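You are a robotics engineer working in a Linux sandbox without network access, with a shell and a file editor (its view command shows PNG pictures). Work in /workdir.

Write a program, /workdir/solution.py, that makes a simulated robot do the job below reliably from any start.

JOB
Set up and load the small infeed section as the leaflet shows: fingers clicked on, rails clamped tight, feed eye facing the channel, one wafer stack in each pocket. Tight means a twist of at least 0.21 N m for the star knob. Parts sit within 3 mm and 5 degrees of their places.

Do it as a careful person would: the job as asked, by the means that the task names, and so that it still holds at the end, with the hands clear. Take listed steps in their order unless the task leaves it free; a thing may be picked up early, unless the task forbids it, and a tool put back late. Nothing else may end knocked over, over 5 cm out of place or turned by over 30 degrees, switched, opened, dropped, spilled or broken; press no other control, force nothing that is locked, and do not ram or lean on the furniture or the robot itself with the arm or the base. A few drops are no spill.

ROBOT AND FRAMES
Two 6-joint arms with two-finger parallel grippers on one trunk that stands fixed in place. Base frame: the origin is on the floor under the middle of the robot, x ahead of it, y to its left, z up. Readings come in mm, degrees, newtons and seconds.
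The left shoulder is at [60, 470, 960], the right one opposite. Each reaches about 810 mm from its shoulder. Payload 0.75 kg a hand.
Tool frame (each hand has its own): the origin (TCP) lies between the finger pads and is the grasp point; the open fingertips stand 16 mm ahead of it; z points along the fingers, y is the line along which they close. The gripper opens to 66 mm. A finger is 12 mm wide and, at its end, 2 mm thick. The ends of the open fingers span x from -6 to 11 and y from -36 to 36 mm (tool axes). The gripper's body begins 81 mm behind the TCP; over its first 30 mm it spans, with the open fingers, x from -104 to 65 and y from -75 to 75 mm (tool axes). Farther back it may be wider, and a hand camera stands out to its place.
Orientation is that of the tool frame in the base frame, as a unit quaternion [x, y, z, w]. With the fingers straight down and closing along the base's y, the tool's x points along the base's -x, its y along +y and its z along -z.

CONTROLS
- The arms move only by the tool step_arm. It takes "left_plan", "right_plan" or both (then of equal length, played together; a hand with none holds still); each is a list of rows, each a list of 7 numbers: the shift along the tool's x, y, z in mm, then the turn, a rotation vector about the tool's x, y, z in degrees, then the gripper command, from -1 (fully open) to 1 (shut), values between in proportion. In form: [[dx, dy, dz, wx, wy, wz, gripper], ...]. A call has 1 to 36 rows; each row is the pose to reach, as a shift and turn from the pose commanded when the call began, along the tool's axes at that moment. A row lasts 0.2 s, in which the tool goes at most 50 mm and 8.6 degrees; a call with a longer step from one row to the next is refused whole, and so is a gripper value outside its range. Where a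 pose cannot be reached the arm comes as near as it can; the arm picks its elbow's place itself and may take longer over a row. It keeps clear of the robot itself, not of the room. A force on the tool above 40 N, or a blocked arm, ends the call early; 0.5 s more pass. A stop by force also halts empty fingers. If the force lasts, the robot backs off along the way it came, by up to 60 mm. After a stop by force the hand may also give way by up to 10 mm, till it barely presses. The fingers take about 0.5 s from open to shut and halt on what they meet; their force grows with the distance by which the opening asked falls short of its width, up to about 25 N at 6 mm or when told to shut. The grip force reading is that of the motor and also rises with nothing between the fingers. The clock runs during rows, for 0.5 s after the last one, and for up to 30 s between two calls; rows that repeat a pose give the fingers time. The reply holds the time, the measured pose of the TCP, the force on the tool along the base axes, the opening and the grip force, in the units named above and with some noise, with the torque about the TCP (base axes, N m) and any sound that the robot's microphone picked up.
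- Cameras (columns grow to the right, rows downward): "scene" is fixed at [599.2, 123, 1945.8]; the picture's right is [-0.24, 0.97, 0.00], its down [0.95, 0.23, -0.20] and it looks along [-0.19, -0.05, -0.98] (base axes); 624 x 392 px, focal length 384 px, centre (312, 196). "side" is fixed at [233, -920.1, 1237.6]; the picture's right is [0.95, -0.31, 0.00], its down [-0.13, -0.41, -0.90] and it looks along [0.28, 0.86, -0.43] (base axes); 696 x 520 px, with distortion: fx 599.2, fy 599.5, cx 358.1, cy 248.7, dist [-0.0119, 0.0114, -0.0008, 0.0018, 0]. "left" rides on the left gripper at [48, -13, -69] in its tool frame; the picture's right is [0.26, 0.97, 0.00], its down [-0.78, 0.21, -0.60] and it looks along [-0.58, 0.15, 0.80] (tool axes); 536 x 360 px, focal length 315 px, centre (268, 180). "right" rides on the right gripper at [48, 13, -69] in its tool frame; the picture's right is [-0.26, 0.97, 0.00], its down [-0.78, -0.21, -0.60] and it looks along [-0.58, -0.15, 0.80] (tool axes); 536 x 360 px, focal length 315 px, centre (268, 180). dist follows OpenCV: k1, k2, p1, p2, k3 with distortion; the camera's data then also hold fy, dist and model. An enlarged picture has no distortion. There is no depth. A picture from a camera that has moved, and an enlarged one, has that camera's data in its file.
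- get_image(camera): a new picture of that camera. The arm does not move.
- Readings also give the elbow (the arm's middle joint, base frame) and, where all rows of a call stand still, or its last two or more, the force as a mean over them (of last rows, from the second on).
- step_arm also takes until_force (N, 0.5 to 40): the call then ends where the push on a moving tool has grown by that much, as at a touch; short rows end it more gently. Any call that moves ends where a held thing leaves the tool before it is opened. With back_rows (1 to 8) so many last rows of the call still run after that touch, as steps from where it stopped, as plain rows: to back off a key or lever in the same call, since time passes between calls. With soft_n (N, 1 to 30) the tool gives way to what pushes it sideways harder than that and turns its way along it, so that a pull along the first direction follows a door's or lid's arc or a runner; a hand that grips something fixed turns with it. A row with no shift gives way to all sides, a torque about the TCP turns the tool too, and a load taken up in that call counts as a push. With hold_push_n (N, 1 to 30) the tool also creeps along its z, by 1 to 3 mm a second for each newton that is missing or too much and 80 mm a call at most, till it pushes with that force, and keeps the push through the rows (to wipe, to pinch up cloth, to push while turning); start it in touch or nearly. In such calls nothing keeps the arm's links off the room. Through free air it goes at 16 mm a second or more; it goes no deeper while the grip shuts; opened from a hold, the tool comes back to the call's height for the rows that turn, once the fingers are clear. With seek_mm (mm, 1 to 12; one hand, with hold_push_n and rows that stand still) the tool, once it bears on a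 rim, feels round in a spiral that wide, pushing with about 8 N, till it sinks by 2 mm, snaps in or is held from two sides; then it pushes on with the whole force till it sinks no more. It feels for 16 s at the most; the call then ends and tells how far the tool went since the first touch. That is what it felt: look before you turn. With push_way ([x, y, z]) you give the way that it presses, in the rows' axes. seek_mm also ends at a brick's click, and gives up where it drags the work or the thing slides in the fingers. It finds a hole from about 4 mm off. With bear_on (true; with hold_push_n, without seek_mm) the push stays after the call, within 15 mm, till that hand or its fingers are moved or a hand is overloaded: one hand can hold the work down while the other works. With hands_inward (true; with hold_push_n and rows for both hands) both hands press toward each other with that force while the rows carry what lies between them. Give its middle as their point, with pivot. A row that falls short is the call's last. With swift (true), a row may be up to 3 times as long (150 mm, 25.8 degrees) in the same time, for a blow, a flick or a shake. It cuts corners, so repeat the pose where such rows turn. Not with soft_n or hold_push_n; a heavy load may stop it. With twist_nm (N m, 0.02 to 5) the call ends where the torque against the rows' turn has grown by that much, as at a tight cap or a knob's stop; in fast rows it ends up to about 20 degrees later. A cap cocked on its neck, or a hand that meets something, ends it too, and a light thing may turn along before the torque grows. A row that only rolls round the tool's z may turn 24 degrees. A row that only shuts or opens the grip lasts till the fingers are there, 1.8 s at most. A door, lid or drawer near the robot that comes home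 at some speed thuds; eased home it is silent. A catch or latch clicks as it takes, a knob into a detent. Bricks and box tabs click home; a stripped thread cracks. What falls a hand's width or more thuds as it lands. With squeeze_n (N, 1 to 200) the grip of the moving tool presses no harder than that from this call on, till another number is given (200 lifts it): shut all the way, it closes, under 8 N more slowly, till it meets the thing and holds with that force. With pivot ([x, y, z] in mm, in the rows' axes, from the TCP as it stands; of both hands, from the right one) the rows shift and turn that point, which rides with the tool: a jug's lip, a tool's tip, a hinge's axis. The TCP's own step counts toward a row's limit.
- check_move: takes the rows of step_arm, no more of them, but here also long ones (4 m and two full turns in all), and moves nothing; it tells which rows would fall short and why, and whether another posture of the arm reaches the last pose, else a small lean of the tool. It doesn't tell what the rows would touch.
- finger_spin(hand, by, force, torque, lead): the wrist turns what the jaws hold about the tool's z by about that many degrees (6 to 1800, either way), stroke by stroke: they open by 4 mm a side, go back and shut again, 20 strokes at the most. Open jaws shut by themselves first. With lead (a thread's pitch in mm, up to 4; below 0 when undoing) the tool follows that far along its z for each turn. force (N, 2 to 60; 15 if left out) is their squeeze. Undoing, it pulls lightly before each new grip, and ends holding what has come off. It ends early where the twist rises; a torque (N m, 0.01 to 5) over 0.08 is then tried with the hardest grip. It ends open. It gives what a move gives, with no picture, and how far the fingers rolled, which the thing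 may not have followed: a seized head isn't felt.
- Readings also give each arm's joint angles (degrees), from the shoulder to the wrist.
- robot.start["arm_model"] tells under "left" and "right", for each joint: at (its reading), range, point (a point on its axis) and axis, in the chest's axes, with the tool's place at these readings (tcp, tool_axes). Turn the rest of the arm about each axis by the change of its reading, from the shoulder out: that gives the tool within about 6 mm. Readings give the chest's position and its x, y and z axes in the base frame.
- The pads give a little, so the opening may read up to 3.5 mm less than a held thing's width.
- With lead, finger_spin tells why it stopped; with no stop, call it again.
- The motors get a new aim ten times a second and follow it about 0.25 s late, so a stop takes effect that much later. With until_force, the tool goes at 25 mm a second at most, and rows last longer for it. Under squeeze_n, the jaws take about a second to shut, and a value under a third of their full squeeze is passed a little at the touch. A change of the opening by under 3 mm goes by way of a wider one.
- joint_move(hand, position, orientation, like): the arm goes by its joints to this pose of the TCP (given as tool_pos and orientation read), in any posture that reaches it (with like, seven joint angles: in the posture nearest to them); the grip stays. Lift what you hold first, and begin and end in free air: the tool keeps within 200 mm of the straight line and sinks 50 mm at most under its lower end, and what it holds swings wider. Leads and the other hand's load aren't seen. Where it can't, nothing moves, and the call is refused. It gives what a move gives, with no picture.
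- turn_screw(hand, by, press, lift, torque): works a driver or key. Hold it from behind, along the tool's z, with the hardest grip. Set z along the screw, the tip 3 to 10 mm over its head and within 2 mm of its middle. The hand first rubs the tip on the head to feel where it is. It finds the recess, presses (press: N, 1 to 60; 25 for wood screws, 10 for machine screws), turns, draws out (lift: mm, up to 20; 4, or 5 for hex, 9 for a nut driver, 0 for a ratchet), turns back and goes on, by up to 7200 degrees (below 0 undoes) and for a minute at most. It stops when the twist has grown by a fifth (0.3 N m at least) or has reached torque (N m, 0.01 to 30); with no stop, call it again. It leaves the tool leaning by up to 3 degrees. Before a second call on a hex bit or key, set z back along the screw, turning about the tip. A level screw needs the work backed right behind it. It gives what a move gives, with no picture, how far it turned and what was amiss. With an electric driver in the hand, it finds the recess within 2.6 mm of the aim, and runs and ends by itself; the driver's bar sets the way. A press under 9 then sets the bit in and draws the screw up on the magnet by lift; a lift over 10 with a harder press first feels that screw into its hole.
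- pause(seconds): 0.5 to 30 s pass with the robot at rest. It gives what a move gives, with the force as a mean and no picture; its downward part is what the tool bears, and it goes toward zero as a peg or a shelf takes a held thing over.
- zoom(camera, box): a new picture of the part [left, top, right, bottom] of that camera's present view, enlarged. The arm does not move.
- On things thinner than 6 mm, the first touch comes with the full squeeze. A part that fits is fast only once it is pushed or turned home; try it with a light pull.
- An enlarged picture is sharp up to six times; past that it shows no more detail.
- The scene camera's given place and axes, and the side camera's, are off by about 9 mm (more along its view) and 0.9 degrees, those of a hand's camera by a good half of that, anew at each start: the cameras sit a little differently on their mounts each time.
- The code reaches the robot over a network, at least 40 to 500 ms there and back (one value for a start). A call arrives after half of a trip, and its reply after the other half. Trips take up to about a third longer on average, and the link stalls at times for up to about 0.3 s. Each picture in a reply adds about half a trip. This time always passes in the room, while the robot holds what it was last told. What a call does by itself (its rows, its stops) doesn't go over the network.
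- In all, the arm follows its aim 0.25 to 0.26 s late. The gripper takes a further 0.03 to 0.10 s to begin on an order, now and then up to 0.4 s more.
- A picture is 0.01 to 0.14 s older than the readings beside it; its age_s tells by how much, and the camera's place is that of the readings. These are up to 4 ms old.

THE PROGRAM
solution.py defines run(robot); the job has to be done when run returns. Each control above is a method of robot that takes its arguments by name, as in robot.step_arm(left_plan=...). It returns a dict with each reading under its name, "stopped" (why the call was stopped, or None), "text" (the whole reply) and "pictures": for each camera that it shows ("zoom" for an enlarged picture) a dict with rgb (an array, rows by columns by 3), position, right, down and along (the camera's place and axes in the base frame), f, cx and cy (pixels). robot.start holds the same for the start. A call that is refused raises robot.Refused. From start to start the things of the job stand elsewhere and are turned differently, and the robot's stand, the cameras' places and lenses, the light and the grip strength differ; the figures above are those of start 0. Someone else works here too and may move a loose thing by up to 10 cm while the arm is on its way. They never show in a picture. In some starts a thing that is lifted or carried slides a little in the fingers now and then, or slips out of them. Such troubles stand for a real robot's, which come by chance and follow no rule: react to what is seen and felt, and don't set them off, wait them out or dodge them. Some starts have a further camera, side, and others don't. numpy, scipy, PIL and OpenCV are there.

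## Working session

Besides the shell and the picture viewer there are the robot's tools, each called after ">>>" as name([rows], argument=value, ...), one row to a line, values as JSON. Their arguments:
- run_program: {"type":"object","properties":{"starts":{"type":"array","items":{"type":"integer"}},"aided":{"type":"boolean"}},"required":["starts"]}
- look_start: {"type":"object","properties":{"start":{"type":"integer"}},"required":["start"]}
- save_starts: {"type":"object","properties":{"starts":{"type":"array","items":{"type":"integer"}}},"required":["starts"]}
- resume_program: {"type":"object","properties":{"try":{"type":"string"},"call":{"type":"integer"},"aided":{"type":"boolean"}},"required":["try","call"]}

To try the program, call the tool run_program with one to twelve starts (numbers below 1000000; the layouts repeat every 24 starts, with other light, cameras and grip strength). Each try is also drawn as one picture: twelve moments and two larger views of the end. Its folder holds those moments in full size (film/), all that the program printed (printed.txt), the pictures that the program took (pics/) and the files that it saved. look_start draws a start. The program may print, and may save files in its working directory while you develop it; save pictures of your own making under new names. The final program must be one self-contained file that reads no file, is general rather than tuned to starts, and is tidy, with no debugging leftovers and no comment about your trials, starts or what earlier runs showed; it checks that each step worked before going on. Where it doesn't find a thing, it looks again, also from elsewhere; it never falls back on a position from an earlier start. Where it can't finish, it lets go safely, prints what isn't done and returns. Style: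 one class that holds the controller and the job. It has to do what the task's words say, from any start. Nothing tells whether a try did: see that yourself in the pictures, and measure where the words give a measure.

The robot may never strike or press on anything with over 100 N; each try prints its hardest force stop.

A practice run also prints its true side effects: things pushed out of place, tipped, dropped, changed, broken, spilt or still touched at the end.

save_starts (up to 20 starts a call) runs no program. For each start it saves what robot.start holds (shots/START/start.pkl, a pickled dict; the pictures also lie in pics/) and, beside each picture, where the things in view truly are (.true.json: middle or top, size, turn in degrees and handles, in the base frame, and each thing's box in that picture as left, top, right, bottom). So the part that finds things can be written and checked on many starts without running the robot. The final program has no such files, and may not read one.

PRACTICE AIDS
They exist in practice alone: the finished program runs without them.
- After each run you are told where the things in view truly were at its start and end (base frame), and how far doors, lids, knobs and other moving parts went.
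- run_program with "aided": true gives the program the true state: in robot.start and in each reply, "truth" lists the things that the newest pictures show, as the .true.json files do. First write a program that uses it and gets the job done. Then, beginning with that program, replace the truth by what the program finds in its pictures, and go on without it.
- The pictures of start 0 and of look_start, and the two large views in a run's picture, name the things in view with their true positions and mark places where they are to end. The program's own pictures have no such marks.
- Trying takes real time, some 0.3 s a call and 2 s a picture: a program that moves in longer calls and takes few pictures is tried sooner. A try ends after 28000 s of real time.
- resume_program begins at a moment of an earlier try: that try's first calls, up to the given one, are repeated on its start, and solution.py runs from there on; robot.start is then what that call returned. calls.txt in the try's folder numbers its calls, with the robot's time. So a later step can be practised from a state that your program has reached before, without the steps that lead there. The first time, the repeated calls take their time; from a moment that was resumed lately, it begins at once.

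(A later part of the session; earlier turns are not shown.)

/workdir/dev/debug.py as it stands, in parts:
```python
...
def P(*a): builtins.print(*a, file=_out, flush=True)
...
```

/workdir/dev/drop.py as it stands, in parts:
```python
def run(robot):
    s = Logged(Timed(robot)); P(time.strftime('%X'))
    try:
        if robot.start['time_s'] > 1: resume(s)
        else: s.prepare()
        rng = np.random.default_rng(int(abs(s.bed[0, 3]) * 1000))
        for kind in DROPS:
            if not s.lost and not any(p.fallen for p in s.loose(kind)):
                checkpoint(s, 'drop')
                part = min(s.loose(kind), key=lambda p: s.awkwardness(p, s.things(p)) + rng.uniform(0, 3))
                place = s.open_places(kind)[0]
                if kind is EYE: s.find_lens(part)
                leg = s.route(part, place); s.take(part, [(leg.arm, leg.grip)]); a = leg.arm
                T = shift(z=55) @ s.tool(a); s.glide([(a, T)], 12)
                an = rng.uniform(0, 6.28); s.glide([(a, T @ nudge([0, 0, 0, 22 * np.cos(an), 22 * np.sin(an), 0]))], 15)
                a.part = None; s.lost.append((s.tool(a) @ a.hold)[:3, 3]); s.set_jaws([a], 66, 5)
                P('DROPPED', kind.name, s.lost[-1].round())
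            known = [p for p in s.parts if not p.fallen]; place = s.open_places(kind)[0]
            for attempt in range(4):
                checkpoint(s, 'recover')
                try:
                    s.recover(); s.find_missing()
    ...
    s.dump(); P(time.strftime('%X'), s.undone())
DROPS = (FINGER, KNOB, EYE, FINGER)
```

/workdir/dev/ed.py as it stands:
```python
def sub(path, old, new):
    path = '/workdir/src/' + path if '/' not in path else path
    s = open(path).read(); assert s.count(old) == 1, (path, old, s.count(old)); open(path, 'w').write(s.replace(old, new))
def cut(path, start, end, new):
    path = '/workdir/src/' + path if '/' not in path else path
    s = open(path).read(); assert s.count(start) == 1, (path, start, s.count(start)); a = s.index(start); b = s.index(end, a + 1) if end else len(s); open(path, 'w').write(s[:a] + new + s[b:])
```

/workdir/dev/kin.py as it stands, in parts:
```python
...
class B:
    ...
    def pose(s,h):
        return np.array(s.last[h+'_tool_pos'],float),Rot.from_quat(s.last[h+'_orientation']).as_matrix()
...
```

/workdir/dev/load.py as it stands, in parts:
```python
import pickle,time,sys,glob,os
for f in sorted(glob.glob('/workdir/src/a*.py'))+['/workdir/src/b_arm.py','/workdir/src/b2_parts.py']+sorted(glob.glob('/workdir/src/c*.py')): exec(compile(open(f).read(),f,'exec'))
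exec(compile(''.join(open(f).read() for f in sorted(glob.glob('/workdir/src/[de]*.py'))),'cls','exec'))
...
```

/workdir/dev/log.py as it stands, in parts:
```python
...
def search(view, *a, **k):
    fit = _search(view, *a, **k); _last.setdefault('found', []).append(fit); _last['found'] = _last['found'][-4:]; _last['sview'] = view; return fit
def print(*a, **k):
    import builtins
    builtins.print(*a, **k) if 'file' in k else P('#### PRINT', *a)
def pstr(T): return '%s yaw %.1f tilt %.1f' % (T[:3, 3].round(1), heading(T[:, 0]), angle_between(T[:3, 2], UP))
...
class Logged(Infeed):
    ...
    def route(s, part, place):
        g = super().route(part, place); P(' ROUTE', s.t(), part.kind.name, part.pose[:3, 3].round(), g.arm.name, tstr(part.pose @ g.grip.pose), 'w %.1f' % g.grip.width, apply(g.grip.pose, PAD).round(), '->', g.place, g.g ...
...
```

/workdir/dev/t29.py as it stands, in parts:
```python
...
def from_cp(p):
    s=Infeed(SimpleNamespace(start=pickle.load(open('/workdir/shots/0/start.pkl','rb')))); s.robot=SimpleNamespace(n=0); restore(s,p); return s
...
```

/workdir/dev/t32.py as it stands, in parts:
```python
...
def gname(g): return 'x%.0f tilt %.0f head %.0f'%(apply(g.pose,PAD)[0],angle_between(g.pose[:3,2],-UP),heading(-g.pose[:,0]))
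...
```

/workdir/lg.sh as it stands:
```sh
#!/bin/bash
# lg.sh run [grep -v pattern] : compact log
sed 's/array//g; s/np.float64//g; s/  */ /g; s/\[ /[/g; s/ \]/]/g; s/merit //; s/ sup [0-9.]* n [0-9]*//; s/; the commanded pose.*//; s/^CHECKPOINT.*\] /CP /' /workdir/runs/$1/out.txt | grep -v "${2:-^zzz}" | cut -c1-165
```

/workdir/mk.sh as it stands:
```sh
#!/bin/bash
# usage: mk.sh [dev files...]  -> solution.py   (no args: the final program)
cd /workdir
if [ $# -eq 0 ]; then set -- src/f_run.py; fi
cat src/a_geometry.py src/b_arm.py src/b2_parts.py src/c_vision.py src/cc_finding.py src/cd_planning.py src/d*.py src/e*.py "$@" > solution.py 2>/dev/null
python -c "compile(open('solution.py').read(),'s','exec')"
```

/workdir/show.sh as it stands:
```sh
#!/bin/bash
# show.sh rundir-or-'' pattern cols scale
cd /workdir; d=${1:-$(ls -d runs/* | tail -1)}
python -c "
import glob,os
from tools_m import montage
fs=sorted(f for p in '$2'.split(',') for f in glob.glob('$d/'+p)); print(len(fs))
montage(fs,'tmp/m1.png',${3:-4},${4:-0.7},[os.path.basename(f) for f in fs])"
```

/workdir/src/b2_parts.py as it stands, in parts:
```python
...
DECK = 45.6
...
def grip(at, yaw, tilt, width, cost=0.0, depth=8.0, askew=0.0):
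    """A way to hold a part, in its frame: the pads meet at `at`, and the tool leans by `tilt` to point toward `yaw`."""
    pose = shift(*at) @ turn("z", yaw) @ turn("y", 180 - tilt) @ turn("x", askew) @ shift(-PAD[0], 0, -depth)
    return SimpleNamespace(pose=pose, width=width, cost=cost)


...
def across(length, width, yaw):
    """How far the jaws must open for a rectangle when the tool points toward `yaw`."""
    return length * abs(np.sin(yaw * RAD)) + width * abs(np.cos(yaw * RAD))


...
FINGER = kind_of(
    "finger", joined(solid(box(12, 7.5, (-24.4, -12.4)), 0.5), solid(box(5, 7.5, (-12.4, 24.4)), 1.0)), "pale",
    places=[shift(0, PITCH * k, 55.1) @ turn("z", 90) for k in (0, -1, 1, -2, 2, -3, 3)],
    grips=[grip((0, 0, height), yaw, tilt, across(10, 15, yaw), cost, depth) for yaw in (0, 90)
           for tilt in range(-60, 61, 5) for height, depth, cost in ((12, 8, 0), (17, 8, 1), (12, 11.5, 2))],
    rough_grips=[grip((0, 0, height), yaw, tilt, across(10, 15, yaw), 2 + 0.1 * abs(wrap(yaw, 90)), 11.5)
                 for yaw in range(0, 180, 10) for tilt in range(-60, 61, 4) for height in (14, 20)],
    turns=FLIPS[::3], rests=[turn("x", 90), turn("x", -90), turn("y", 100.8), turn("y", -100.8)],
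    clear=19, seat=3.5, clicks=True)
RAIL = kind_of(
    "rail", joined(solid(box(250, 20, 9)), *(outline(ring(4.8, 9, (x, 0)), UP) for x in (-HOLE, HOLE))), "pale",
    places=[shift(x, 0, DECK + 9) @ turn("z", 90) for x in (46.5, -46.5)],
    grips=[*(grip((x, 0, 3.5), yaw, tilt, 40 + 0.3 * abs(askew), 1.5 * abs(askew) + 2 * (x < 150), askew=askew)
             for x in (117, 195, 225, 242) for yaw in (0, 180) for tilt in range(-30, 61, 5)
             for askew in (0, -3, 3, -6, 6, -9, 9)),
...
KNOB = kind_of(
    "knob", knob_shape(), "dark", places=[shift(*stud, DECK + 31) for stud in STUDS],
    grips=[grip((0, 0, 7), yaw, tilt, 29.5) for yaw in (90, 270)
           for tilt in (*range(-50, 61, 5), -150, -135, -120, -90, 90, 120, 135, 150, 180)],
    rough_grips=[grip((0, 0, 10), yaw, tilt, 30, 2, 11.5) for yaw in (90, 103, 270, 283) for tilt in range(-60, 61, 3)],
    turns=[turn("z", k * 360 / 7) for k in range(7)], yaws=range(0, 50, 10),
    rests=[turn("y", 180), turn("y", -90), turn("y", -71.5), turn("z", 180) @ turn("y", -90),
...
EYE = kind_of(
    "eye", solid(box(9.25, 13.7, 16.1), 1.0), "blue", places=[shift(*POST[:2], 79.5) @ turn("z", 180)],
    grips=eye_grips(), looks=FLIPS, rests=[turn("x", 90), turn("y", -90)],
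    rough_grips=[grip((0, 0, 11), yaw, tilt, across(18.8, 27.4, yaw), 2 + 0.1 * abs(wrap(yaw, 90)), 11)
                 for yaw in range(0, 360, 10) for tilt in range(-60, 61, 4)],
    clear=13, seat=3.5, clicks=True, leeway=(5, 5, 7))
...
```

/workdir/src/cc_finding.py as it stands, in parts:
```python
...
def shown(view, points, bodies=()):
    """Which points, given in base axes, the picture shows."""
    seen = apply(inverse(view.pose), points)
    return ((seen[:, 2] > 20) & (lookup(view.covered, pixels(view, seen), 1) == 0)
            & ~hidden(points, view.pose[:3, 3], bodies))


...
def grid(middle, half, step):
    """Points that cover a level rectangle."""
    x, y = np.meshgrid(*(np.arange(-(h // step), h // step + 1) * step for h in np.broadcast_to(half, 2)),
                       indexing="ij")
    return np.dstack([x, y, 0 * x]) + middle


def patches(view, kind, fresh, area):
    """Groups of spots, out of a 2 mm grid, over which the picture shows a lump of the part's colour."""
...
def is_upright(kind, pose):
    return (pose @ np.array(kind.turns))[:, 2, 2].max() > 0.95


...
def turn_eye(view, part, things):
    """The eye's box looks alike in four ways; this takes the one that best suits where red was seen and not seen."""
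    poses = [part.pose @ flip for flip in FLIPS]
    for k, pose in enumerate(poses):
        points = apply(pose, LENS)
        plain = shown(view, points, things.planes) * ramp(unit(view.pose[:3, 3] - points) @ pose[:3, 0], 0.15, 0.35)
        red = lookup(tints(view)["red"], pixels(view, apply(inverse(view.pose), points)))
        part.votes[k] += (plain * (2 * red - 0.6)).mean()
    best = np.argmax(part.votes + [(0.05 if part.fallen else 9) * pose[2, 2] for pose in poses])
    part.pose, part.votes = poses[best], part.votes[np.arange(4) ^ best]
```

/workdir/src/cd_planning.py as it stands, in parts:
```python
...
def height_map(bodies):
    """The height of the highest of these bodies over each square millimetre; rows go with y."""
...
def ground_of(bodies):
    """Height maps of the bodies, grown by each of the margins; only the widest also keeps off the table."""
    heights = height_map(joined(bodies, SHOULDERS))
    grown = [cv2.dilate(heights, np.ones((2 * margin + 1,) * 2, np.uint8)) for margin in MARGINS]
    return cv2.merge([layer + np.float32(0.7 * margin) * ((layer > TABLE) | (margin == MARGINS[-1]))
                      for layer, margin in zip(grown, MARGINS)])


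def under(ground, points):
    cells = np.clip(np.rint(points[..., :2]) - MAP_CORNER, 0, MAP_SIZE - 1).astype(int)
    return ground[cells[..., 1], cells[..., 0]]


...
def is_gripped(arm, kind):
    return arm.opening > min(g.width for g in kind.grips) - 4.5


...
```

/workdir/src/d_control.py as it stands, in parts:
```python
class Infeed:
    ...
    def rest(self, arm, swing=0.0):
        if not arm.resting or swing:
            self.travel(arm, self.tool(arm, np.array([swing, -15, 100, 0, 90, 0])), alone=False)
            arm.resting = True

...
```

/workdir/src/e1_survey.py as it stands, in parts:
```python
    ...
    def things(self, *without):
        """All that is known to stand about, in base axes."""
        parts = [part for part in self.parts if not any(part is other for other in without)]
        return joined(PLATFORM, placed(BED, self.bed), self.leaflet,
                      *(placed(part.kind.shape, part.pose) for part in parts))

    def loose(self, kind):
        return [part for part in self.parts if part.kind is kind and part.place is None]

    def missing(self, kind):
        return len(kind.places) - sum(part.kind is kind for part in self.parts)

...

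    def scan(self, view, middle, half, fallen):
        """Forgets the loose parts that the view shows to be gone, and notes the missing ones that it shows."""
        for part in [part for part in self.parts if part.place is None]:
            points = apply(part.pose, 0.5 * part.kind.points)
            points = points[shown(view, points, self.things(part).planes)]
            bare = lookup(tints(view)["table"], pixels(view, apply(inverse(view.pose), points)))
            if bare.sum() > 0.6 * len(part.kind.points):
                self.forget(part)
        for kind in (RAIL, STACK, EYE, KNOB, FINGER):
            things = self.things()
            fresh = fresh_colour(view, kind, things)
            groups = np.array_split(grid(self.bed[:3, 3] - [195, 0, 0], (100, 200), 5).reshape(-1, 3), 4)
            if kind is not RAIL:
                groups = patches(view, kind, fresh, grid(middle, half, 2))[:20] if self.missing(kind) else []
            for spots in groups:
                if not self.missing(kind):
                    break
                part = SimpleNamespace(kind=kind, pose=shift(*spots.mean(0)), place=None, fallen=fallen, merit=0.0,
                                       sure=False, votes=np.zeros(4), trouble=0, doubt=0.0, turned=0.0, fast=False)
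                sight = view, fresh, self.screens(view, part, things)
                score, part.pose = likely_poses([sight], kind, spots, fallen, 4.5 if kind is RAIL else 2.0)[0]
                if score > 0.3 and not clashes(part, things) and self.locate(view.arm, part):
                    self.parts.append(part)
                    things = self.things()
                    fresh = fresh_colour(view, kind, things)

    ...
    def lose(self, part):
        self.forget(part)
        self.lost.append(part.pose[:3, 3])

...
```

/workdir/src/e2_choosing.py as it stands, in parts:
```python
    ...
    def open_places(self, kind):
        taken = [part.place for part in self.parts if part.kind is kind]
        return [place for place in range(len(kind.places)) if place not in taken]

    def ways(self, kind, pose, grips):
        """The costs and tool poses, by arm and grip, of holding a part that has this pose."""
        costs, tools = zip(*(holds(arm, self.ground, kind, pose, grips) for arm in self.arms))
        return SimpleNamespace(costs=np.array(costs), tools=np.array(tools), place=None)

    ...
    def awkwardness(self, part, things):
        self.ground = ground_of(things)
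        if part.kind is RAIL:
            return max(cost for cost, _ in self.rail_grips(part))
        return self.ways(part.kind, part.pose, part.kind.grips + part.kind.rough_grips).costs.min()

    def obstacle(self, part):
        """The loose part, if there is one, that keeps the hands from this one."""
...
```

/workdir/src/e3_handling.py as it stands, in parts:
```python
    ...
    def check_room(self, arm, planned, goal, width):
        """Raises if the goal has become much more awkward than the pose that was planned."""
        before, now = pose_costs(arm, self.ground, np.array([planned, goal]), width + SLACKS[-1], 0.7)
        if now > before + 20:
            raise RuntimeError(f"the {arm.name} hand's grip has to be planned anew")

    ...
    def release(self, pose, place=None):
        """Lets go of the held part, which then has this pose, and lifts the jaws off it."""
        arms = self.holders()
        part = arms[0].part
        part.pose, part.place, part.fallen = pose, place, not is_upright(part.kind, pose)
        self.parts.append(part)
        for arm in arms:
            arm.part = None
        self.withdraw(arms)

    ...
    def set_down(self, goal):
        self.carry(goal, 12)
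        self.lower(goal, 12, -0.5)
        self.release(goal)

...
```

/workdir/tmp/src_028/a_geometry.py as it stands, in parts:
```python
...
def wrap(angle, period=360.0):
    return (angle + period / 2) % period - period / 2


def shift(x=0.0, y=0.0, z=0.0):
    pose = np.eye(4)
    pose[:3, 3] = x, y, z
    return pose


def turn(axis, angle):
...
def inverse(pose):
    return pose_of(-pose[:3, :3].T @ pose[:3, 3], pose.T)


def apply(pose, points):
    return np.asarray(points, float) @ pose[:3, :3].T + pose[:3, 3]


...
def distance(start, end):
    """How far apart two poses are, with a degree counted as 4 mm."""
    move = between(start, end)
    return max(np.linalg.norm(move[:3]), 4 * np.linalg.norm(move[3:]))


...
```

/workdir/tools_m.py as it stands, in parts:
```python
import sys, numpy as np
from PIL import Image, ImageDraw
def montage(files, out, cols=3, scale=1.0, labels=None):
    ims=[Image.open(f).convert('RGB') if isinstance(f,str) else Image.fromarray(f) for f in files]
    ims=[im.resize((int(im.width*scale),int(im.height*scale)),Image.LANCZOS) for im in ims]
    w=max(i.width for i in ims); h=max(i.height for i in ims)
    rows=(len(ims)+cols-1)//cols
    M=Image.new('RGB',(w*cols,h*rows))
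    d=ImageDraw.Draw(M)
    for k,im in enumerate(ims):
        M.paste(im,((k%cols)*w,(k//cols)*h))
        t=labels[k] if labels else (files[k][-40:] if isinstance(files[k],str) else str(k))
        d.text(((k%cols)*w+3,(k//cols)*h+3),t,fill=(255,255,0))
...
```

```bash
cd /workdir; for r in 1 2 7 15; do echo == $r; ./lg.sh 036_start$r | awk '/DROPPED/{f=1} f' | grep 'DROPPED\|FOUND\|DONE\|####\|ROUTE\|Error' | cut -c1-150; done
```

```text
== 1
DROPPED finger [585. 375. 826.]
FOUND finger [657.9 405.9 747.9] yaw 24.3 tilt 89.9 True
#### PRINT mishap there is no way to bring the finger to its place
FOUND finger [657.9 405.9 747.9] yaw 24.3 tilt 89.9 True
#### PRINT mishap there is no way to bring the finger to its place
FOUND finger [657.9 405.9 747.9] yaw 24.3 tilt 89.9 True
#### PRINT mishap there is no way to bring the finger to its place
FOUND finger [657.9 405.9 747.9] yaw 24.3 tilt 89.9 True
#### PRINT mishap there is no way to bring the finger to its place
 ROUTE [157 403] knob [485. 455. 753.] left tilt 5 head 43 w 29.5 [0. 0. 7.] -> 0 [552. 137. 817.] tilt 5 head 26 [0.5 1.93]
DROPPED knob [492. 460. 810.]
FOUND knob [516. 481.3 755.9] yaw -147.5 tilt 88.2 True
 ROUTE [176 449] knob [516. 481. 756.] left tilt 50 head 36 w 29.5 [0. 0. 7.] -> 0 [552. 137. 817.] tilt 40 head 39 [2.96 1.93]
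DONE knob
 ROUTE [192 490] eye [409. 314. 757.] left tilt 10 head -89 w 27.4 [0. 0. 7.] -> None [464. 61. 802.] tilt 10 head 60 [0.1 0.28]
DROPPED eye [408. 322. 816.]
FOUND eye [463.2 356.4 749.7] yaw 138.5 tilt 88.7 True
 ROUTE [207 530] knob [492. 332. 753.] left tilt 0 head -44 w 29.5 [0. 0. 7.] -> None [396. 451. 753.] tilt 0 head 49 [0.53 0.41]
 ROUTE [234 589] eye [463. 357. 751.] left tilt 40 head 69 w 27.4 [0. 0. 7.] -> None [464. 61. 802.] tilt 50 head 60 [2.21 1.2]
 ROUTE [249 642] eye [464. 61. 802.] right tilt 40 head 60 w 27.4 [0. 0. 7.] -> 0 [592. -59. 820.] tilt 40 head -0 [0.37 1.07]
#### PRINT mishap the eye does not go into its place
FOUND eye [463.7 20.6 802.1] yaw -120.0 tilt 0.0 False
 ROUTE [327 813] eye [464. 21. 802.] right tilt 40 head 60 w 27.4 [0. 0. 7.] -> 0 [592. -59. 820.] tilt 40 head -0 [0.42 1.07]
#### PRINT mishap the eye does not go into its place
FOUND eye [463.7 20.7 802.1] yaw -120.0 tilt 0.0 False
 ROUTE [401 983] eye [464. 21. 802.] right tilt 40 head 60 w 27.4 [0. 0. 7.] -> 0 [592. -59. 820.] tilt 40 head -0 [0.42 1.07]
#### PRINT mishap the eye does not go into its place
FOUND eye [463.7 20.7 802.1] yaw -120.0 tilt 0.0 False
 ROUTE [480 1168] eye [464. 21. 802.] right tilt 40 head 60 w 27.4 [0. 0. 7.] -> 0 [592. -58. 820.] tilt 40 head -0 [0.42 1.07]
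#### PRINT mishap the eye does not go into its place
 ROUTE [560 1354] finger [449. 393. 765.] left tilt 35 head 76 w 15.0 [0. 0. 12.] -> 0 [506. -19. 796.] tilt 35 head 90 [0.18 2.88]
DROPPED finger [454. 398. 818.]
FOUND finger [479.3 483.1 750.8] yaw -77.6 tilt 99.8 True
 ROUTE [574 1395] finger [479. 483. 751.] left tilt 45 head 96 w 15.0 [0. 0. 12.] -> None [464. -99. 810.] tilt 55 head -30 [0.93 0.88]
 ROUTE [588 1439] finger [464. -99. 810.] right tilt 30 head 60 w 10.0 [0. 0. 12.] -> 0 [506. -19. 796.] tilt 30 head -0 [0.11 0.74]
DONE finger
== 2
DROPPED finger [467. 493. 820.]
FOUND finger [422.8 557.7 747.6] yaw 54.8 tilt 90.0 True
 ROUTE [136 338] finger [423. 558. 748.] left tilt 30 head -35 w 10.0 [0. 3. 14.] -> 0 [553. -23. 795.] tilt 60 head 180 [2.18 6.45]
DONE finger
 ROUTE [158 394] knob [341. 382. 753.] left tilt 40 head 101 w 29.5 [0. 0. 7.] -> 0 [601. 133. 816.] tilt 40 head -155 [0.84 2.41]
DROPPED knob [337. 377. 811.]
#### PRINT mishap not all parts are to be found
#### PRINT mishap not all parts are to be found
#### PRINT mishap not all parts are to be found
#### PRINT mishap not all parts are to be found
== 7
DROPPED finger [482. 389. 825.]
FOUND finger [507.7 321. 749.5] yaw -77.1 tilt 100.4 True
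#### PRINT mishap there is no way to bring the finger to its place
FOUND finger [507.7 321. 749.5] yaw -77.1 tilt 100.4 True
#### PRINT mishap there is no way to bring the finger to its place
FOUND finger [507.7 321. 749.5] yaw -77.1 tilt 100.4 True
#### PRINT mishap there is no way to bring the finger to its place
FOUND finger [507.7 321. 749.5] yaw -77.1 tilt 100.4 True
#### PRINT mishap there is no way to bring the finger to its place
 ROUTE [121 309] knob [314. 435. 754.] left tilt 20 head -79 w 29.5 [0. 0. 7.] -> 0 [601. 191. 817.] tilt 20 head 39 [1.01 1.93]
DROPPED knob [318. 429. 810.]
FOUND knob [349.9 413. 753.6] yaw -125.2 tilt 90.1 True
 ROUTE [137 358] knob [350. 413. 754.] left tilt 32 head -48 w 29.5 [0. 0. 7.] -> 0 [601. 191. 817.] tilt 60 head -38 [2.64 4.77]
DONE knob
 ROUTE [154 401] eye [592. 386. 757.] left tilt 59 head -94 w 32.4 [2. -1. 11.] -> 0 [643. -4. 820.] tilt 60 head -21 [7.01 8.36]
DROPPED eye [595. 394. 823.]
FOUND eye [591.2 420.2 749.] yaw -179.7 tilt 89.5 True
 ROUTE [183 463] eye [591. 421. 748.] left tilt 40 head -82 w 27.4 [-2. 0. 11.] -> None [396. 424. 756.] tilt 50 head 120 [1.63 1.61]
#### PRINT mishap the left hand did not get round the eye
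FOUND eye [591.1 420.8 749.4] yaw -106.0 tilt 89.5 True
 ROUTE [243 561] eye [591. 420. 749.] left tilt 39 head -78 w 27.4 [-2. 0. 11.] -> None [396. 424. 756.] tilt 50 head 120 [1.95 1.6]
#### PRINT mishap the left hand did not get round the eye
FOUND eye [591.4 420.6 749.5] yaw -93.8 tilt 89.1 True
 ROUTE [303 661] eye [590. 420. 750.] left tilt 24 head -82 w 27.4 [-2. 0. 11.] -> None [396. 424. 756.] tilt 65 head 90 [1.54 3.35]
 ROUTE [318 705] eye [396. 424. 756.] left tilt 58 head -129 w 33.1 [0. 0. 7.] -> 0 [643. -4. 820.] tilt 58 head -38 [6.39 5.28]
#### PRINT mishap the eye does not go into its place
FOUND eye [514.3 3.4 801.8] yaw 135.0 tilt 0.0 False
 ROUTE [395 891] eye [514. 3. 802.] left tilt 58 head -80 w 33.2 [0. 0. 7.] -> 0 [643. -4. 820.] tilt 58 head -34 [3.83 4.98]
#### PRINT mishap the eye does not go into its place
 ROUTE [469 1061] finger [327. 365. 764.] left tilt 40 head -22 w 15.0 [0. 0. 12.] -> 0 [556. 34. 795.] tilt 40 head 91 [0.67 1.81]
DROPPED finger [324. 369. 825.]
FOUND finger [323.3 432.6 747.8] yaw 5.2 tilt 89.4 True
 ROUTE [483 1094] finger [323. 433. 748.] left tilt 33 head 95 w 10.0 [-0. -3. 22.] -> None [396. 434. 764.] tilt 56 head 90 [1.74 2.97]
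 ROUTE [493 1128] finger [396. 434. 764.] left tilt 45 head 0 w 15.0 [0. 0. 12.] -> 0 [556. 34. 795.] tilt 45 head 91 [0.3 1.55]
DONE finger
== 15
DROPPED finger [318. 388. 822.]
FOUND finger [266. 364.7 750.9] yaw -93.1 tilt 100.1 True
 ROUTE [116 232] finger [266. 365. 751.] left tilt 47 head -133 w 17.5 [3. -1. 16.] -> None [464. 83. 810.] tilt 60 head 25 [51.59 3.24]
#### PRINT mishap the left hand's grip has to be planned anew
FOUND finger [266.2 364.6 750.8] yaw -112.9 tilt 101.5 True
 ROUTE [118 245] finger [266. 365. 751.] left tilt 46 head 49 w 17.5 [-3. 1. 16.] -> None [464. 83. 810.] tilt 60 head -155 [52.6 2.97]
#### PRINT mishap the left hand did not get round the finger
FOUND finger [266.2 363.8 750.2] yaw 66.0 tilt 102.0 True
 ROUTE [129 270] finger [266. 364. 750.] left tilt 46 head 49 w 17.5 [-3. 1. 16.] -> None [464. 83. 810.] tilt 60 head -155 [64.56 2.97]
#### PRINT mishap the left hand did not get round the finger
FOUND finger [266.1 364.8 749.8] yaw 65.6 tilt 102.2 True
 ROUTE [140 291] finger [266. 365. 750.] left tilt 47 head 49 w 17.5 [-3. 1. 16.] -> None [464. 83. 810.] tilt 60 head -155 [70.15 2.97]
#### PRINT mishap the left hand did not get round the finger
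 ROUTE [150 310] knob [620. 142. 753.] left tilt 20 head -15 w 29.5 [0. 0. 7.] -> 0 [554. 178. 817.] tilt 20 head 63 [3.07 1.38]
DROPPED knob [617. 138. 809.]
FOUND knob [616.4 73.5 754.1] yaw -154.0 tilt 84.8 True
#### PRINT mishap there is no way to bring the knob to its place
FOUND knob [616.4 73.5 754.1] yaw -154.0 tilt 84.8 True
#### PRINT mishap there is no way to bring the knob to its place
FOUND knob [616.4 73.5 754.1] yaw -154.0 tilt 84.8 True
#### PRINT mishap there is no way to bring the knob to its place
FOUND knob [616.4 73.5 754.1] yaw -154.0 tilt 84.8 True
#### PRINT mishap there is no way to bring the knob to its place
 ROUTE [168 342] eye [617. 325. 758.] left tilt 20 head -18 w 18.8 [0. 0. 7.] -> None [463. -7. 802.] tilt 20 head -75 [0.53 0.19]
DROPPED eye [610. 325. 814.]
FOUND eye [543.8 338.6 748.7] yaw 57.6 tilt 89.0 True
 ROUTE [186 382] finger [533. 364. 765.] left tilt 5 head 10 w 15.0 [0. 0. 12.] -> None [335. 442. 765.] tilt 5 head -0 [0.51 0.]
 ROUTE [199 409] eye [544. 339. 749.] left tilt 1 head 9 w 27.4 [0. 0. 0.] -> None [395. 342. 749.] tilt 0 head -75 [1.11 1.08]
 ROUTE [209 440] eye [395. 342. 749.] left tilt 45 head 105 w 27.4 [0. 0. 7.] -> None [463. -7. 802.] tilt 45 head -0 [0.95 0.74]
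 ROUTE [221 478] eye [463. -7. 802.] right tilt 50 head 180 w 27.4 [0. 0. 7.] -> 0 [591. -18. 820.] tilt 50 head 179 [0.71 2.96]
#### PRINT mishap the eye is no longer where it was
#### PRINT mishap not all parts are to be found
#### PRINT mishap not all parts are to be found
#### PRINT mishap not all parts are to be found
```

```bash
cd /workdir; for r in 1 7 15; do echo == $r; ./lg.sh 036_start$r | awk '/DROPPED eye/{f=1} f' | grep -m12 'locate.*eye\|take\|held' | cut -c1-150; done
```

```text
== 1
 locate v057 l eye True 0.88 [463.2 356.4 749.7] yaw 138.5 tilt 88.7 moved [-0.9 0.7 0.5] [0. 0. -0.6 -0.6] 
 take [215 551] [(28.6, 32.7, ([-0.2, -0.1, -0.2, -0.1, -0. , -0.]))]
 locate v060 l eye True 0.92 [463.2 357.3 750.1] yaw 170.2 tilt 89.8 moved [0. 0.9 0.4] [0. 0. -1.2 -1.2] 
 locate v061 l eye True 0.92 [463.3 357.3 750.] yaw -34.4 tilt 89.7 moved [0.2 -0. -0.1] [0. 0. -1.8 -1.8] 
 locate v062 l eye True 0.92 [463.9 357. 748.8] yaw 163.2 tilt 89.7 moved [0.6 -0.3 -1.2] [0. 0. -2.4 -2.4] 
 locate v063 l eye True 0.89 [463.4 357. 750.8] yaw -159.6 tilt 89.5 moved [-0.5 -0. 2.] [0. 0. -3. -3.] 
 locate v064 l eye True 0.98 [463. 356. 751.1] yaw -106.5 tilt 89.2 moved [-0.4 -1. 0.3] [0. 0. -3.6 -3.6] 
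 take [240 614] [(27.1, 33.0, ([-0.5, -0.5, -0.1, -0.1, -0. , -0.3]))]
 locate v065 r eye True 0.93 [461.8 56.4 802.3] yaw -121.5 tilt 0.2 moved [-1.8 -4.2 0.1] [0.4 1.4 -3.6 -3.6] 
 take [259 671] [(27.1, 32.9, ([-1.4, 0.2, -0.7, 0.1, -0.1, -0.1]))]
 held v067 27.1 0.86 [0.6 0.2 -0.7 -0.3 -0.5 -0.] 0.87 [0.3 0.1 -1. 0.1 -2.4 -0.4] 
 held v068 27.1 0.88 [-0.4 -0.2 0.1 0.4 -1.4 -0.4] 0.87 [-0.7 -0.4 0.8 1.4 -0.7 0.4] 
== 7
 locate v052 l eye True 0.91 [591.2 420.2 749.] yaw -179.7 tilt 89.5 moved [0.1 0.7 -0.2] [0. 0. -0.6 -0.6] 
 locate v053 l eye True 0.91 [591.1 420.4 748.1] yaw -169.9 tilt 89.9 moved [-0.1 0.2 -1.] [0. 0. -1.2 -1.2] 
 locate v054 l eye True 0.90 [591.3 421.1 748.1] yaw -19.4 tilt 89.9 moved [0.2 0.6 0.] [0. 0. -1.8 -1.8] 
 locate v055 l eye True 0.90 [590.8 421. 748.4] yaw 46.6 tilt 89.0 moved [-0.5 -0.1 0.3] [0. 0. -2.4 -2.4] 
 locate v056 l eye True 0.90 [590.8 420.9 747.6] yaw 12.5 tilt 90.0 moved [-0. -0. -0.8] [0. 0. -3. -3.] 
 locate v057 l eye True 0.98 [591.1 420.8 749.4] yaw -106.0 tilt 89.5 moved [0.3 -0.1 1.8] [0. 0. -3.6 -3.6] 
 take [228 534] [(41.4, 0.0, ([-9.1, 45.1, -33.8, -17.4, -5.2, -63.1]))]
 locate v058 l eye True 0.90 [590.5 420.3 749.4] yaw -33.9 tilt 87.6 moved [-0.6 -0.6 0.1] [0. 0. -4.2 -4.2] 
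 locate v059 l eye True 0.94 [590.6 420.6 750.] yaw -6.7 tilt 89.7 moved [0.2 0.3 0.6] [0. 0. -4.8 -4.8] 
 locate v060 l eye True 0.92 [590.3 420.3 749.5] yaw -149.6 tilt 89.5 moved [-0.3 -0.3 -0.5] [0. 0. -5.4 -5.4] 
 locate v061 l eye True 0.90 [590.6 420.3 749.3] yaw 177.4 tilt 89.2 moved [0.2 0. -0.2] [0. 0. -6. -6.] 
 locate v062 l eye True 0.99 [591.4 420.6 749.5] yaw -93.8 tilt 89.1 moved [0.8 0.3 0.2] [0. 0. -6.6 -6.6] 
== 15
 locate v052 l eye True 0.83 [543.8 338.6 748.7] yaw 57.6 tilt 89.0 moved [-0.1 -0.4 -0.6] [1.4 -0.06 0. 0.] 
 take [192 395] [(13.8, 32.7, ([-0.5, 0.2, -0.7, -0. , 0.1, 0.2]))]
 locate v055 l eye True 0.88 [543.6 338.2 750.4] yaw -50.2 tilt 89.1 moved [-0.2 -0.4 1.7] [2.8 -0.34 0. 0.] 
 take [204 427] [(26.9, 32.8, ([-1.4, -0.6, -0.3, 0.1, -0.2, -0.2]))]
 locate v056 l eye True 0.96 [396.2 342.2 751.1] yaw 46.8 tilt 90.5 moved [1.1 -0.2 1.6] [3.94 -0.78 0. 0.] 
 take [216 463] [(26.9, 32.9, ([0.4, -0.4, 0.1, -0.1, -0. , 0.]))]
 locate v057 r eye False -0.27 [462.7 -7. 801.9] yaw 180.0 tilt 0.0 moved [0. 0. 0.] [3.94 -0.78 0. 0.] 
 locate v058 r eye False -0.34 [462.7 -7. 801.9] yaw 180.0 tilt 0.0 moved [0. 0. 0.] [3.94 -0.78 0. 0.] 
 locate v059 r eye False -0.32 [462.7 -7. 801.9] yaw 180.0 tilt 0.0 moved [0. 0. 0.] [3.94 -0.78 0. 0.] 
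 take [230 501] [(66.0, 0.1, ([93.5, 40.6, -39.7, 2.2, -53.3, 30.4]))]
```

```bash
cd /workdir; ./show.sh runs/036_start1 'v060*,v062*,v063*,v065*,v067*' 5 0.5; cp tmp/m1.png tmp/a.png; ./show.sh runs/036_start15 'v055*,v056*,v057*,v058*,v06[0]*' 5 0.5; cp tmp/m1.png tmp/b.png;  ./show.sh runs/036_start7 'v053*,v054*,v057*,v06[89]*' 5 0.5; python -c "
import cv2,numpy as np
cv2.imwrite('tmp/m1.png',np.vstack([cv2.imread('tmp/%s.png'%n) for n in ('a','b','m1')]))"; ./lg.sh 036_start7 | awk '/v057/{f=1} f' | head -5;  ./lg.sh 036_start15 | awk '/v056/{f=1} f' | head -7
```

```text
5
5
5
 locate v057 l eye True 0.98 [591.1 420.8 749.4] yaw -106.0 tilt 89.5 moved [0.3 -0.1 1.8] [0. 0. -3.6 -3.6] 
 ! [187 488] ['left hand out of reach, approached as far as the arm can: row 5 (row 5: joint 2, 5, 6 at its end (1 is at the shoulder); short by 1.0 mm and 4.0 degre
 ! [189 490] ['left hand out of reach, approached as far as the arm can: row 1 (row 1: joint 2, 5, 6 at its end (1 is at the shoulder); short by 5.0 mm and 6.0 degre
 ! [191 492] ['left hand out of reach, approached as far as the arm can: row 1 (row 1: joint 2, 5, 6 at its end (1 is at the shoulder); short by 5.0 mm and 6.0 degre
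 ! [193 495] ['left hand out of reach, approached as far as the arm can: row 1 (row 1: joint 2, 5, 6 at its end (1 is at the shoulder); short by 5.0 mm and 6.0 degre
 locate v056 l eye True 0.96 [396.2 342.2 751.1] yaw 46.8 tilt 90.5 moved [1.1 -0.2 1.6] [3.94 -0.78 0. 0.] 
 take [216 463] [(26.9, 32.9, ([0.4, -0.4, 0.1, -0.1, -0. , 0.]))]
 lower [219 474] True (([0.7, -0.9, 12.6]), -2.3) -> (([0.5, -0.7, 0.2]), -1.6)
 withdraw [221 478] [26.9] [(41.4, 41.9)]
 ROUTE [221 478] eye [463. -7. 802.] right tilt 50 head 180 w 27.4 [0. 0. 7.] -> 0 [591. -18. 820.] tilt 50 head 179 [0.71 2.96]
 locate v057 r eye False -0.27 [462.7 -7. 801.9] yaw 180.0 tilt 0.0 moved [0. 0. 0.] [3.94 -0.78 0. 0.] 
 locate v058 r eye False -0.34 [462.7 -7. 801.9] yaw 180.0 tilt 0.0 moved [0. 0. 0.] [3.94 -0.78 0. 0.] 
```

View /workdir/tmp/m1.png

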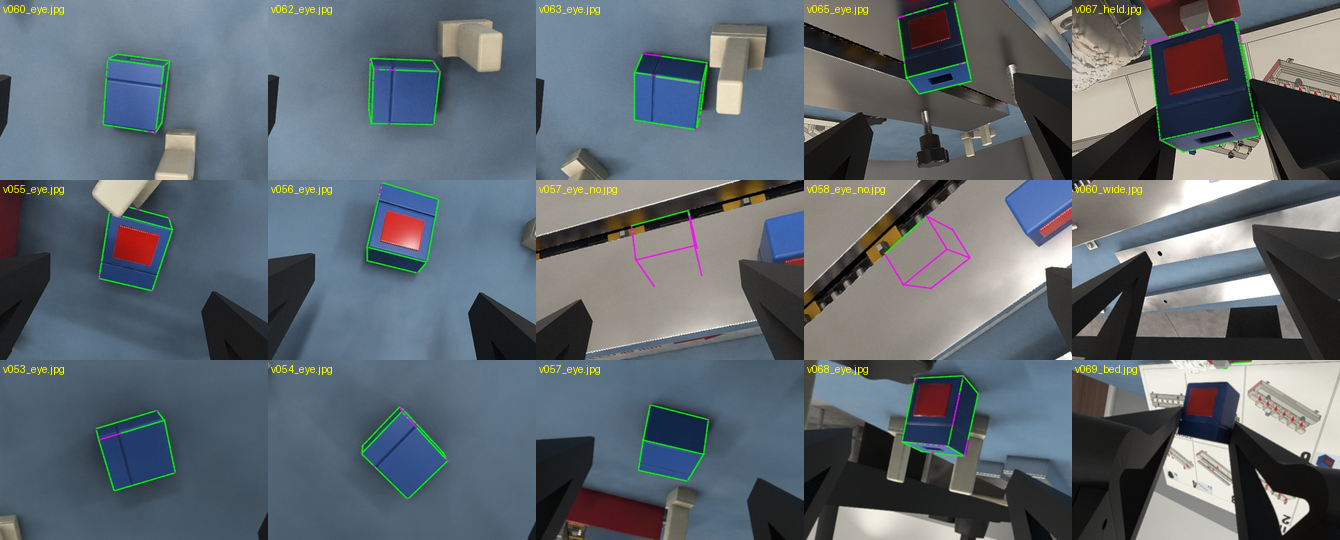

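```bash
cd /workdir; cat > /tmp/e.py <<'E'
exec(open('/workdir/dev/ed.py').read())
sub('b2_parts.py','''    rough_grips=[grip((0, 0, height), yaw, tilt, across(10, 15, yaw), 2 + 0.1 * abs(wrap(yaw, 90)), 11.5)
                 for yaw in range(0, 180, 10) for tilt in range(-60, 61, 4) for height in (14, 20)],
''','''    rough_grips=[*(grip((0, 0, height), yaw, tilt, across(10, 15, yaw), 2 + 0.1 * abs(wrap(yaw, 90)), 11.5)
                   for yaw in range(0, 180, 10) for tilt in range(-60, 61, 4) for height in (14, 20)),
                 *(grip((0, 0, height), yaw, tilt, across(10, 15, yaw), 2 + 0.2 * abs(wrap(yaw, 90)), 11.5)
                   for yaw in (-20, 0, 20, 70, 90, 110) for tilt in range(70, 291, 10) for height in (0, 16))],
''')
sub('e3_handling.py','''        part.pose, part.place, part.fallen = pose, place, not is_upright(part.kind, pose)
''','''        part.pose, part.place = pose, place
        part.fallen &= part.kind is EYE or not is_upright(part.kind, pose)
''')
sub('e3_handling.py','''        """Raises if the goal has become much more awkward than the pose that was planned."""''','''        """Raises if the goal has become much more awkward than the pose that was planned, or quite another."""''')
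sub('e3_handling.py','if now > before + 20:','if now > before + 20 or distance(planned, goal) > 140:')
sub('cc_finding.py','''    best = np.argmax(part.votes + [(0.05 if part.fallen else 9) * pose[2, 2] for pose in poses])''',
'''    best = np.argmax(part.votes + [(0.05 if part.fallen else 9) * round(pose[2, 2]) for pose in poses])''')
sub('e1_survey.py','''            groups = np.array_split(grid(self.bed[:3, 3] - [195, 0, 0], (100, 200), 5).reshape(-1, 3), 4)
            if kind is not RAIL:
                groups = patches(view, kind, fresh, grid(middle, half, 2))[:20] if self.missing(kind) else []
            for spots in groups:
''','''            for spots in self.likely_spots(view, kind, fresh, grid(middle, half, 2), fallen) if self.missing(kind) else ():
''')
sub('e1_survey.py','''    def scan(self, view''','''    def likely_spots(self, view, kind, fresh, area, on_bed):
        """Groups of spots at which the picture may show a part: on the table, and if need be on the bed."""
        if kind is RAIL:
            return np.array_split(grid(self.bed[:3, 3] - [195, 0, 0], (100, 200), 5).reshape(-1, 3), 4)
        spots = apply(self.bed, grid([0, 0, 0], (70, 256), 2))
        spots[..., 2] = under(height_map(self.things()), spots)
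        strips = [strip[shown(view, strip)] for strip in np.array_split(spots.swapaxes(0, 1).reshape(-1, 3), 8)]
        return patches(view, kind, fresh, area)[:20] + [strip for strip in strips if on_bed and len(strip)]

    def scan(self, view''')
E
python /tmp/e.py; cat > dev/t44.py <<'E'
exec(open('/workdir/dev/t32.py').read().split("\nif __name")[0])
import re
def cp_before(run,pat,nth=1):
    cp=None
    for l in open(f'runs/{run}/out.txt'):
        if l.startswith('CHECKPOINT'): cp=l.split()[-2]
        if re.search(pat,l):
            if nth==0: return f'runs/{run}/cp_{cp}.pkl'
            nth-=1
if __name__=='__main__':
  for run,pat,kind in (('036_start1','no way',FINGER),('036_start7','no way',FINGER),('036_start15','FOUND finger',FINGER),('036_start15','no way',KNOB)):
    s=from_cp(cp_before(run,pat)); part=[p for p in s.loose(kind) if p.fallen][0]
    print(run,part.pose[:3,3],part.pose[:3,2],s.awkwardness(part,s.things(part)),s.awkwardness(part,s.things(*s.parts)),s.obstacle(part) is not None,s.bed[:3,3])
    for k in range(4):
        try: g=s.route(part,s.open_places(kind)[0])
        except RuntimeError as e: print(e); break
        print('  ',g.arm.name,gname(g.grip),g.goal[:3,3].round(),g.goal[2,2].round(2),np.array(g.costs)); part.pose=g.goal
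        if g.place is not None: break
E
python dev/t44.py
```

```text
Traceback (most recent call last):
  File "/workdir/dev/t44.py", line 12, in <module>
    s=from_cp(cp_before(run,pat)); part=[p for p in s.loose(kind) if p.fallen][0]
                                        ~~~~~~~~~~~~~~~~~~~~~~~~~~~~~~~~~~~~~~^^^
IndexError: list index out of range
```

```bash
cd /workdir; grep -n "CHECKPOINT\|no way" runs/036_start1/out.txt | head -8; python - <<'E'
import re
s=open('/workdir/dev/t44.py').read()
s=s.replace("if p.fallen][0]","if p.pose[2,2]<.9][0]")
open('/workdir/dev/t44.py','w').write(s)
E
python dev/t44.py
```

```text
46:CHECKPOINT drop 140 357.9
51:CHECKPOINT recover 152 394.5
56:#### PRINT mishap there is no way to bring the finger to its place
57:CHECKPOINT recover 157 402.6
59:#### PRINT mishap there is no way to bring the finger to its place
60:CHECKPOINT recover 157 402.6
62:#### PRINT mishap there is no way to bring the finger to its place
63:CHECKPOINT recover 157 402.6
036_start1 [657.88 405.94 747.87] [ 0.41 -0.91  0.  ] 2.1323858215552556 2.1323858215552556 False [505.51 -19.36 740.49]
there is no way to bring the finger to its place
036_start7 [507.65 320.96 749.55] [ 0.26 -0.95 -0.18] 8.466939870116871 1.6647784936564143 False [556.1   34.12 740.06]
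there is no way to bring the finger to its place
036_start15 [266.24 364.59 750.8 ] [-0.45 -0.87 -0.2 ] 1.6609970857029503 1.6609970857029503 False [505.19  22.31 740.2 ]
   left x3 tilt 120 head -180 [395. 362. 750.] -0.19 [1.66 1.65]
   left x-3 tilt 55 head -0 [505.  22. 795.] 1.0 [1.84 2.02]
036_start15 [616.43  73.54 754.06] [0.73 0.68 0.09] inf inf False [505.18  22.37 740.21]
there is no way to bring the knob to its place
```

```bash
cd /workdir; cat > /tmp/e.py <<'E'
exec(open('/workdir/dev/ed.py').read())
sub('b2_parts.py','''    rough_grips=[grip((0, 0, 10), yaw, tilt, 30, 2, 11.5) for yaw in (90, 103, 270, 283) for tilt in range(-60, 61, 3)],
''','''    rough_grips=[*(grip((0, 0, 10), yaw, tilt, 30, 2, 11.5) for yaw in (90, 103, 270, 283)
                   for tilt in (*range(-60, 61, 3), *range(70, 291, 10))),
                 *(grip((0, 0, 0), yaw, 0, 27, 4, askew=askew) for yaw in range(0, 50, 7) for askew in (-90, 90))],
''')
sub('cd_planning.py','min(g.width for g in kind.grips) - 4.5','min(g.width for g in (arm.grip, *kind.grips)) - 4.5')
sub('/workdir/dev/t44.py','''<.9][0]''','''<.9][0]; part.fallen=True''')
E
python /tmp/e.py; python dev/t44.py
```

```text
036_start1 [657.88 405.94 747.87] [ 0.41 -0.91  0.  ] 2.1323858215552556 2.1323858215552556 False [505.51 -19.36 740.49]
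   left x-0 tilt 100 head -90 [406. 411. 748.] 0.0 [2.38 3.23]
   left x-0 tilt 50 head 90 [505. -19. 796.] 1.0 [2.69 2.01]
036_start7 [507.65 320.96 749.55] [ 0.26 -0.95 -0.18] 8.466939870116871 1.6647784936564143 False [556.1   34.12 740.06]
   left x-3 tilt 110 head -160 [396. 324. 750.] -0.19 [8.47 5.35]
   left x-3 tilt 55 head -0 [556.  34. 795.] 1.0 [2.81 2.36]
036_start15 [266.24 364.59 750.8 ] [-0.45 -0.87 -0.2 ] 1.6609970857029503 1.6609970857029503 False [505.19  22.31 740.2 ]
   left x3 tilt 120 head -180 [395. 362. 750.] -0.19 [1.66 1.65]
   left x-3 tilt 55 head -0 [505.  22. 795.] 1.0 [1.84 2.02]
036_start15 [616.43  73.54 754.06] [0.73 0.68 0.09] 312.7839948335113 238.8680524980483 True [505.18  22.37 740.21]
there is no way to bring the knob to its place
```

```bash
cd /workdir; python - <<'E'
s=open('/workdir/dev/drop.py').read()
s=s.replace("for kind in DROPS:","for kind, how in DROPS:")
s=s.replace('''                T = shift(z=55)''','''                if how == 'deck':
                    s.ground = ground_of(s.things()); spot = apply(s.bed, [-42, rng.uniform(-20, 120), DECK])
                    ws = [s.ways(kind, shift(*spot) @ turn('z', y) @ kind.rests[0], [leg.grip]) for y in range(0, 360, 15)]; h = int(a is s.arms[1])
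                    w = min(ws, key=lambda w: w.costs[h, 0]); s.set_down(w.tools[h, 0] @ inverse(leg.grip.pose))
                    P('DROPPED on deck', pstr(part.pose)); part.pose = shift(rng.uniform(-30, 10), rng.choice([-70, 70])) @ part.pose; s.lose(part); s.rest(a)
            if a.part:
                T = shift(z=55)''')
s=s.replace("DROPS = (FINGER, KNOB, EYE, FINGER)","DROPS = ((FINGER, 'deck'), (FINGER, 'drop'), (FINGER, 'deck'), (EYE, 'drop'))")
open('/workdir/dev/drop.py','w').write(s)
E
./mk.sh dev/debug.py dev/log.py dev/drop.py
```

```text
(no output)
```

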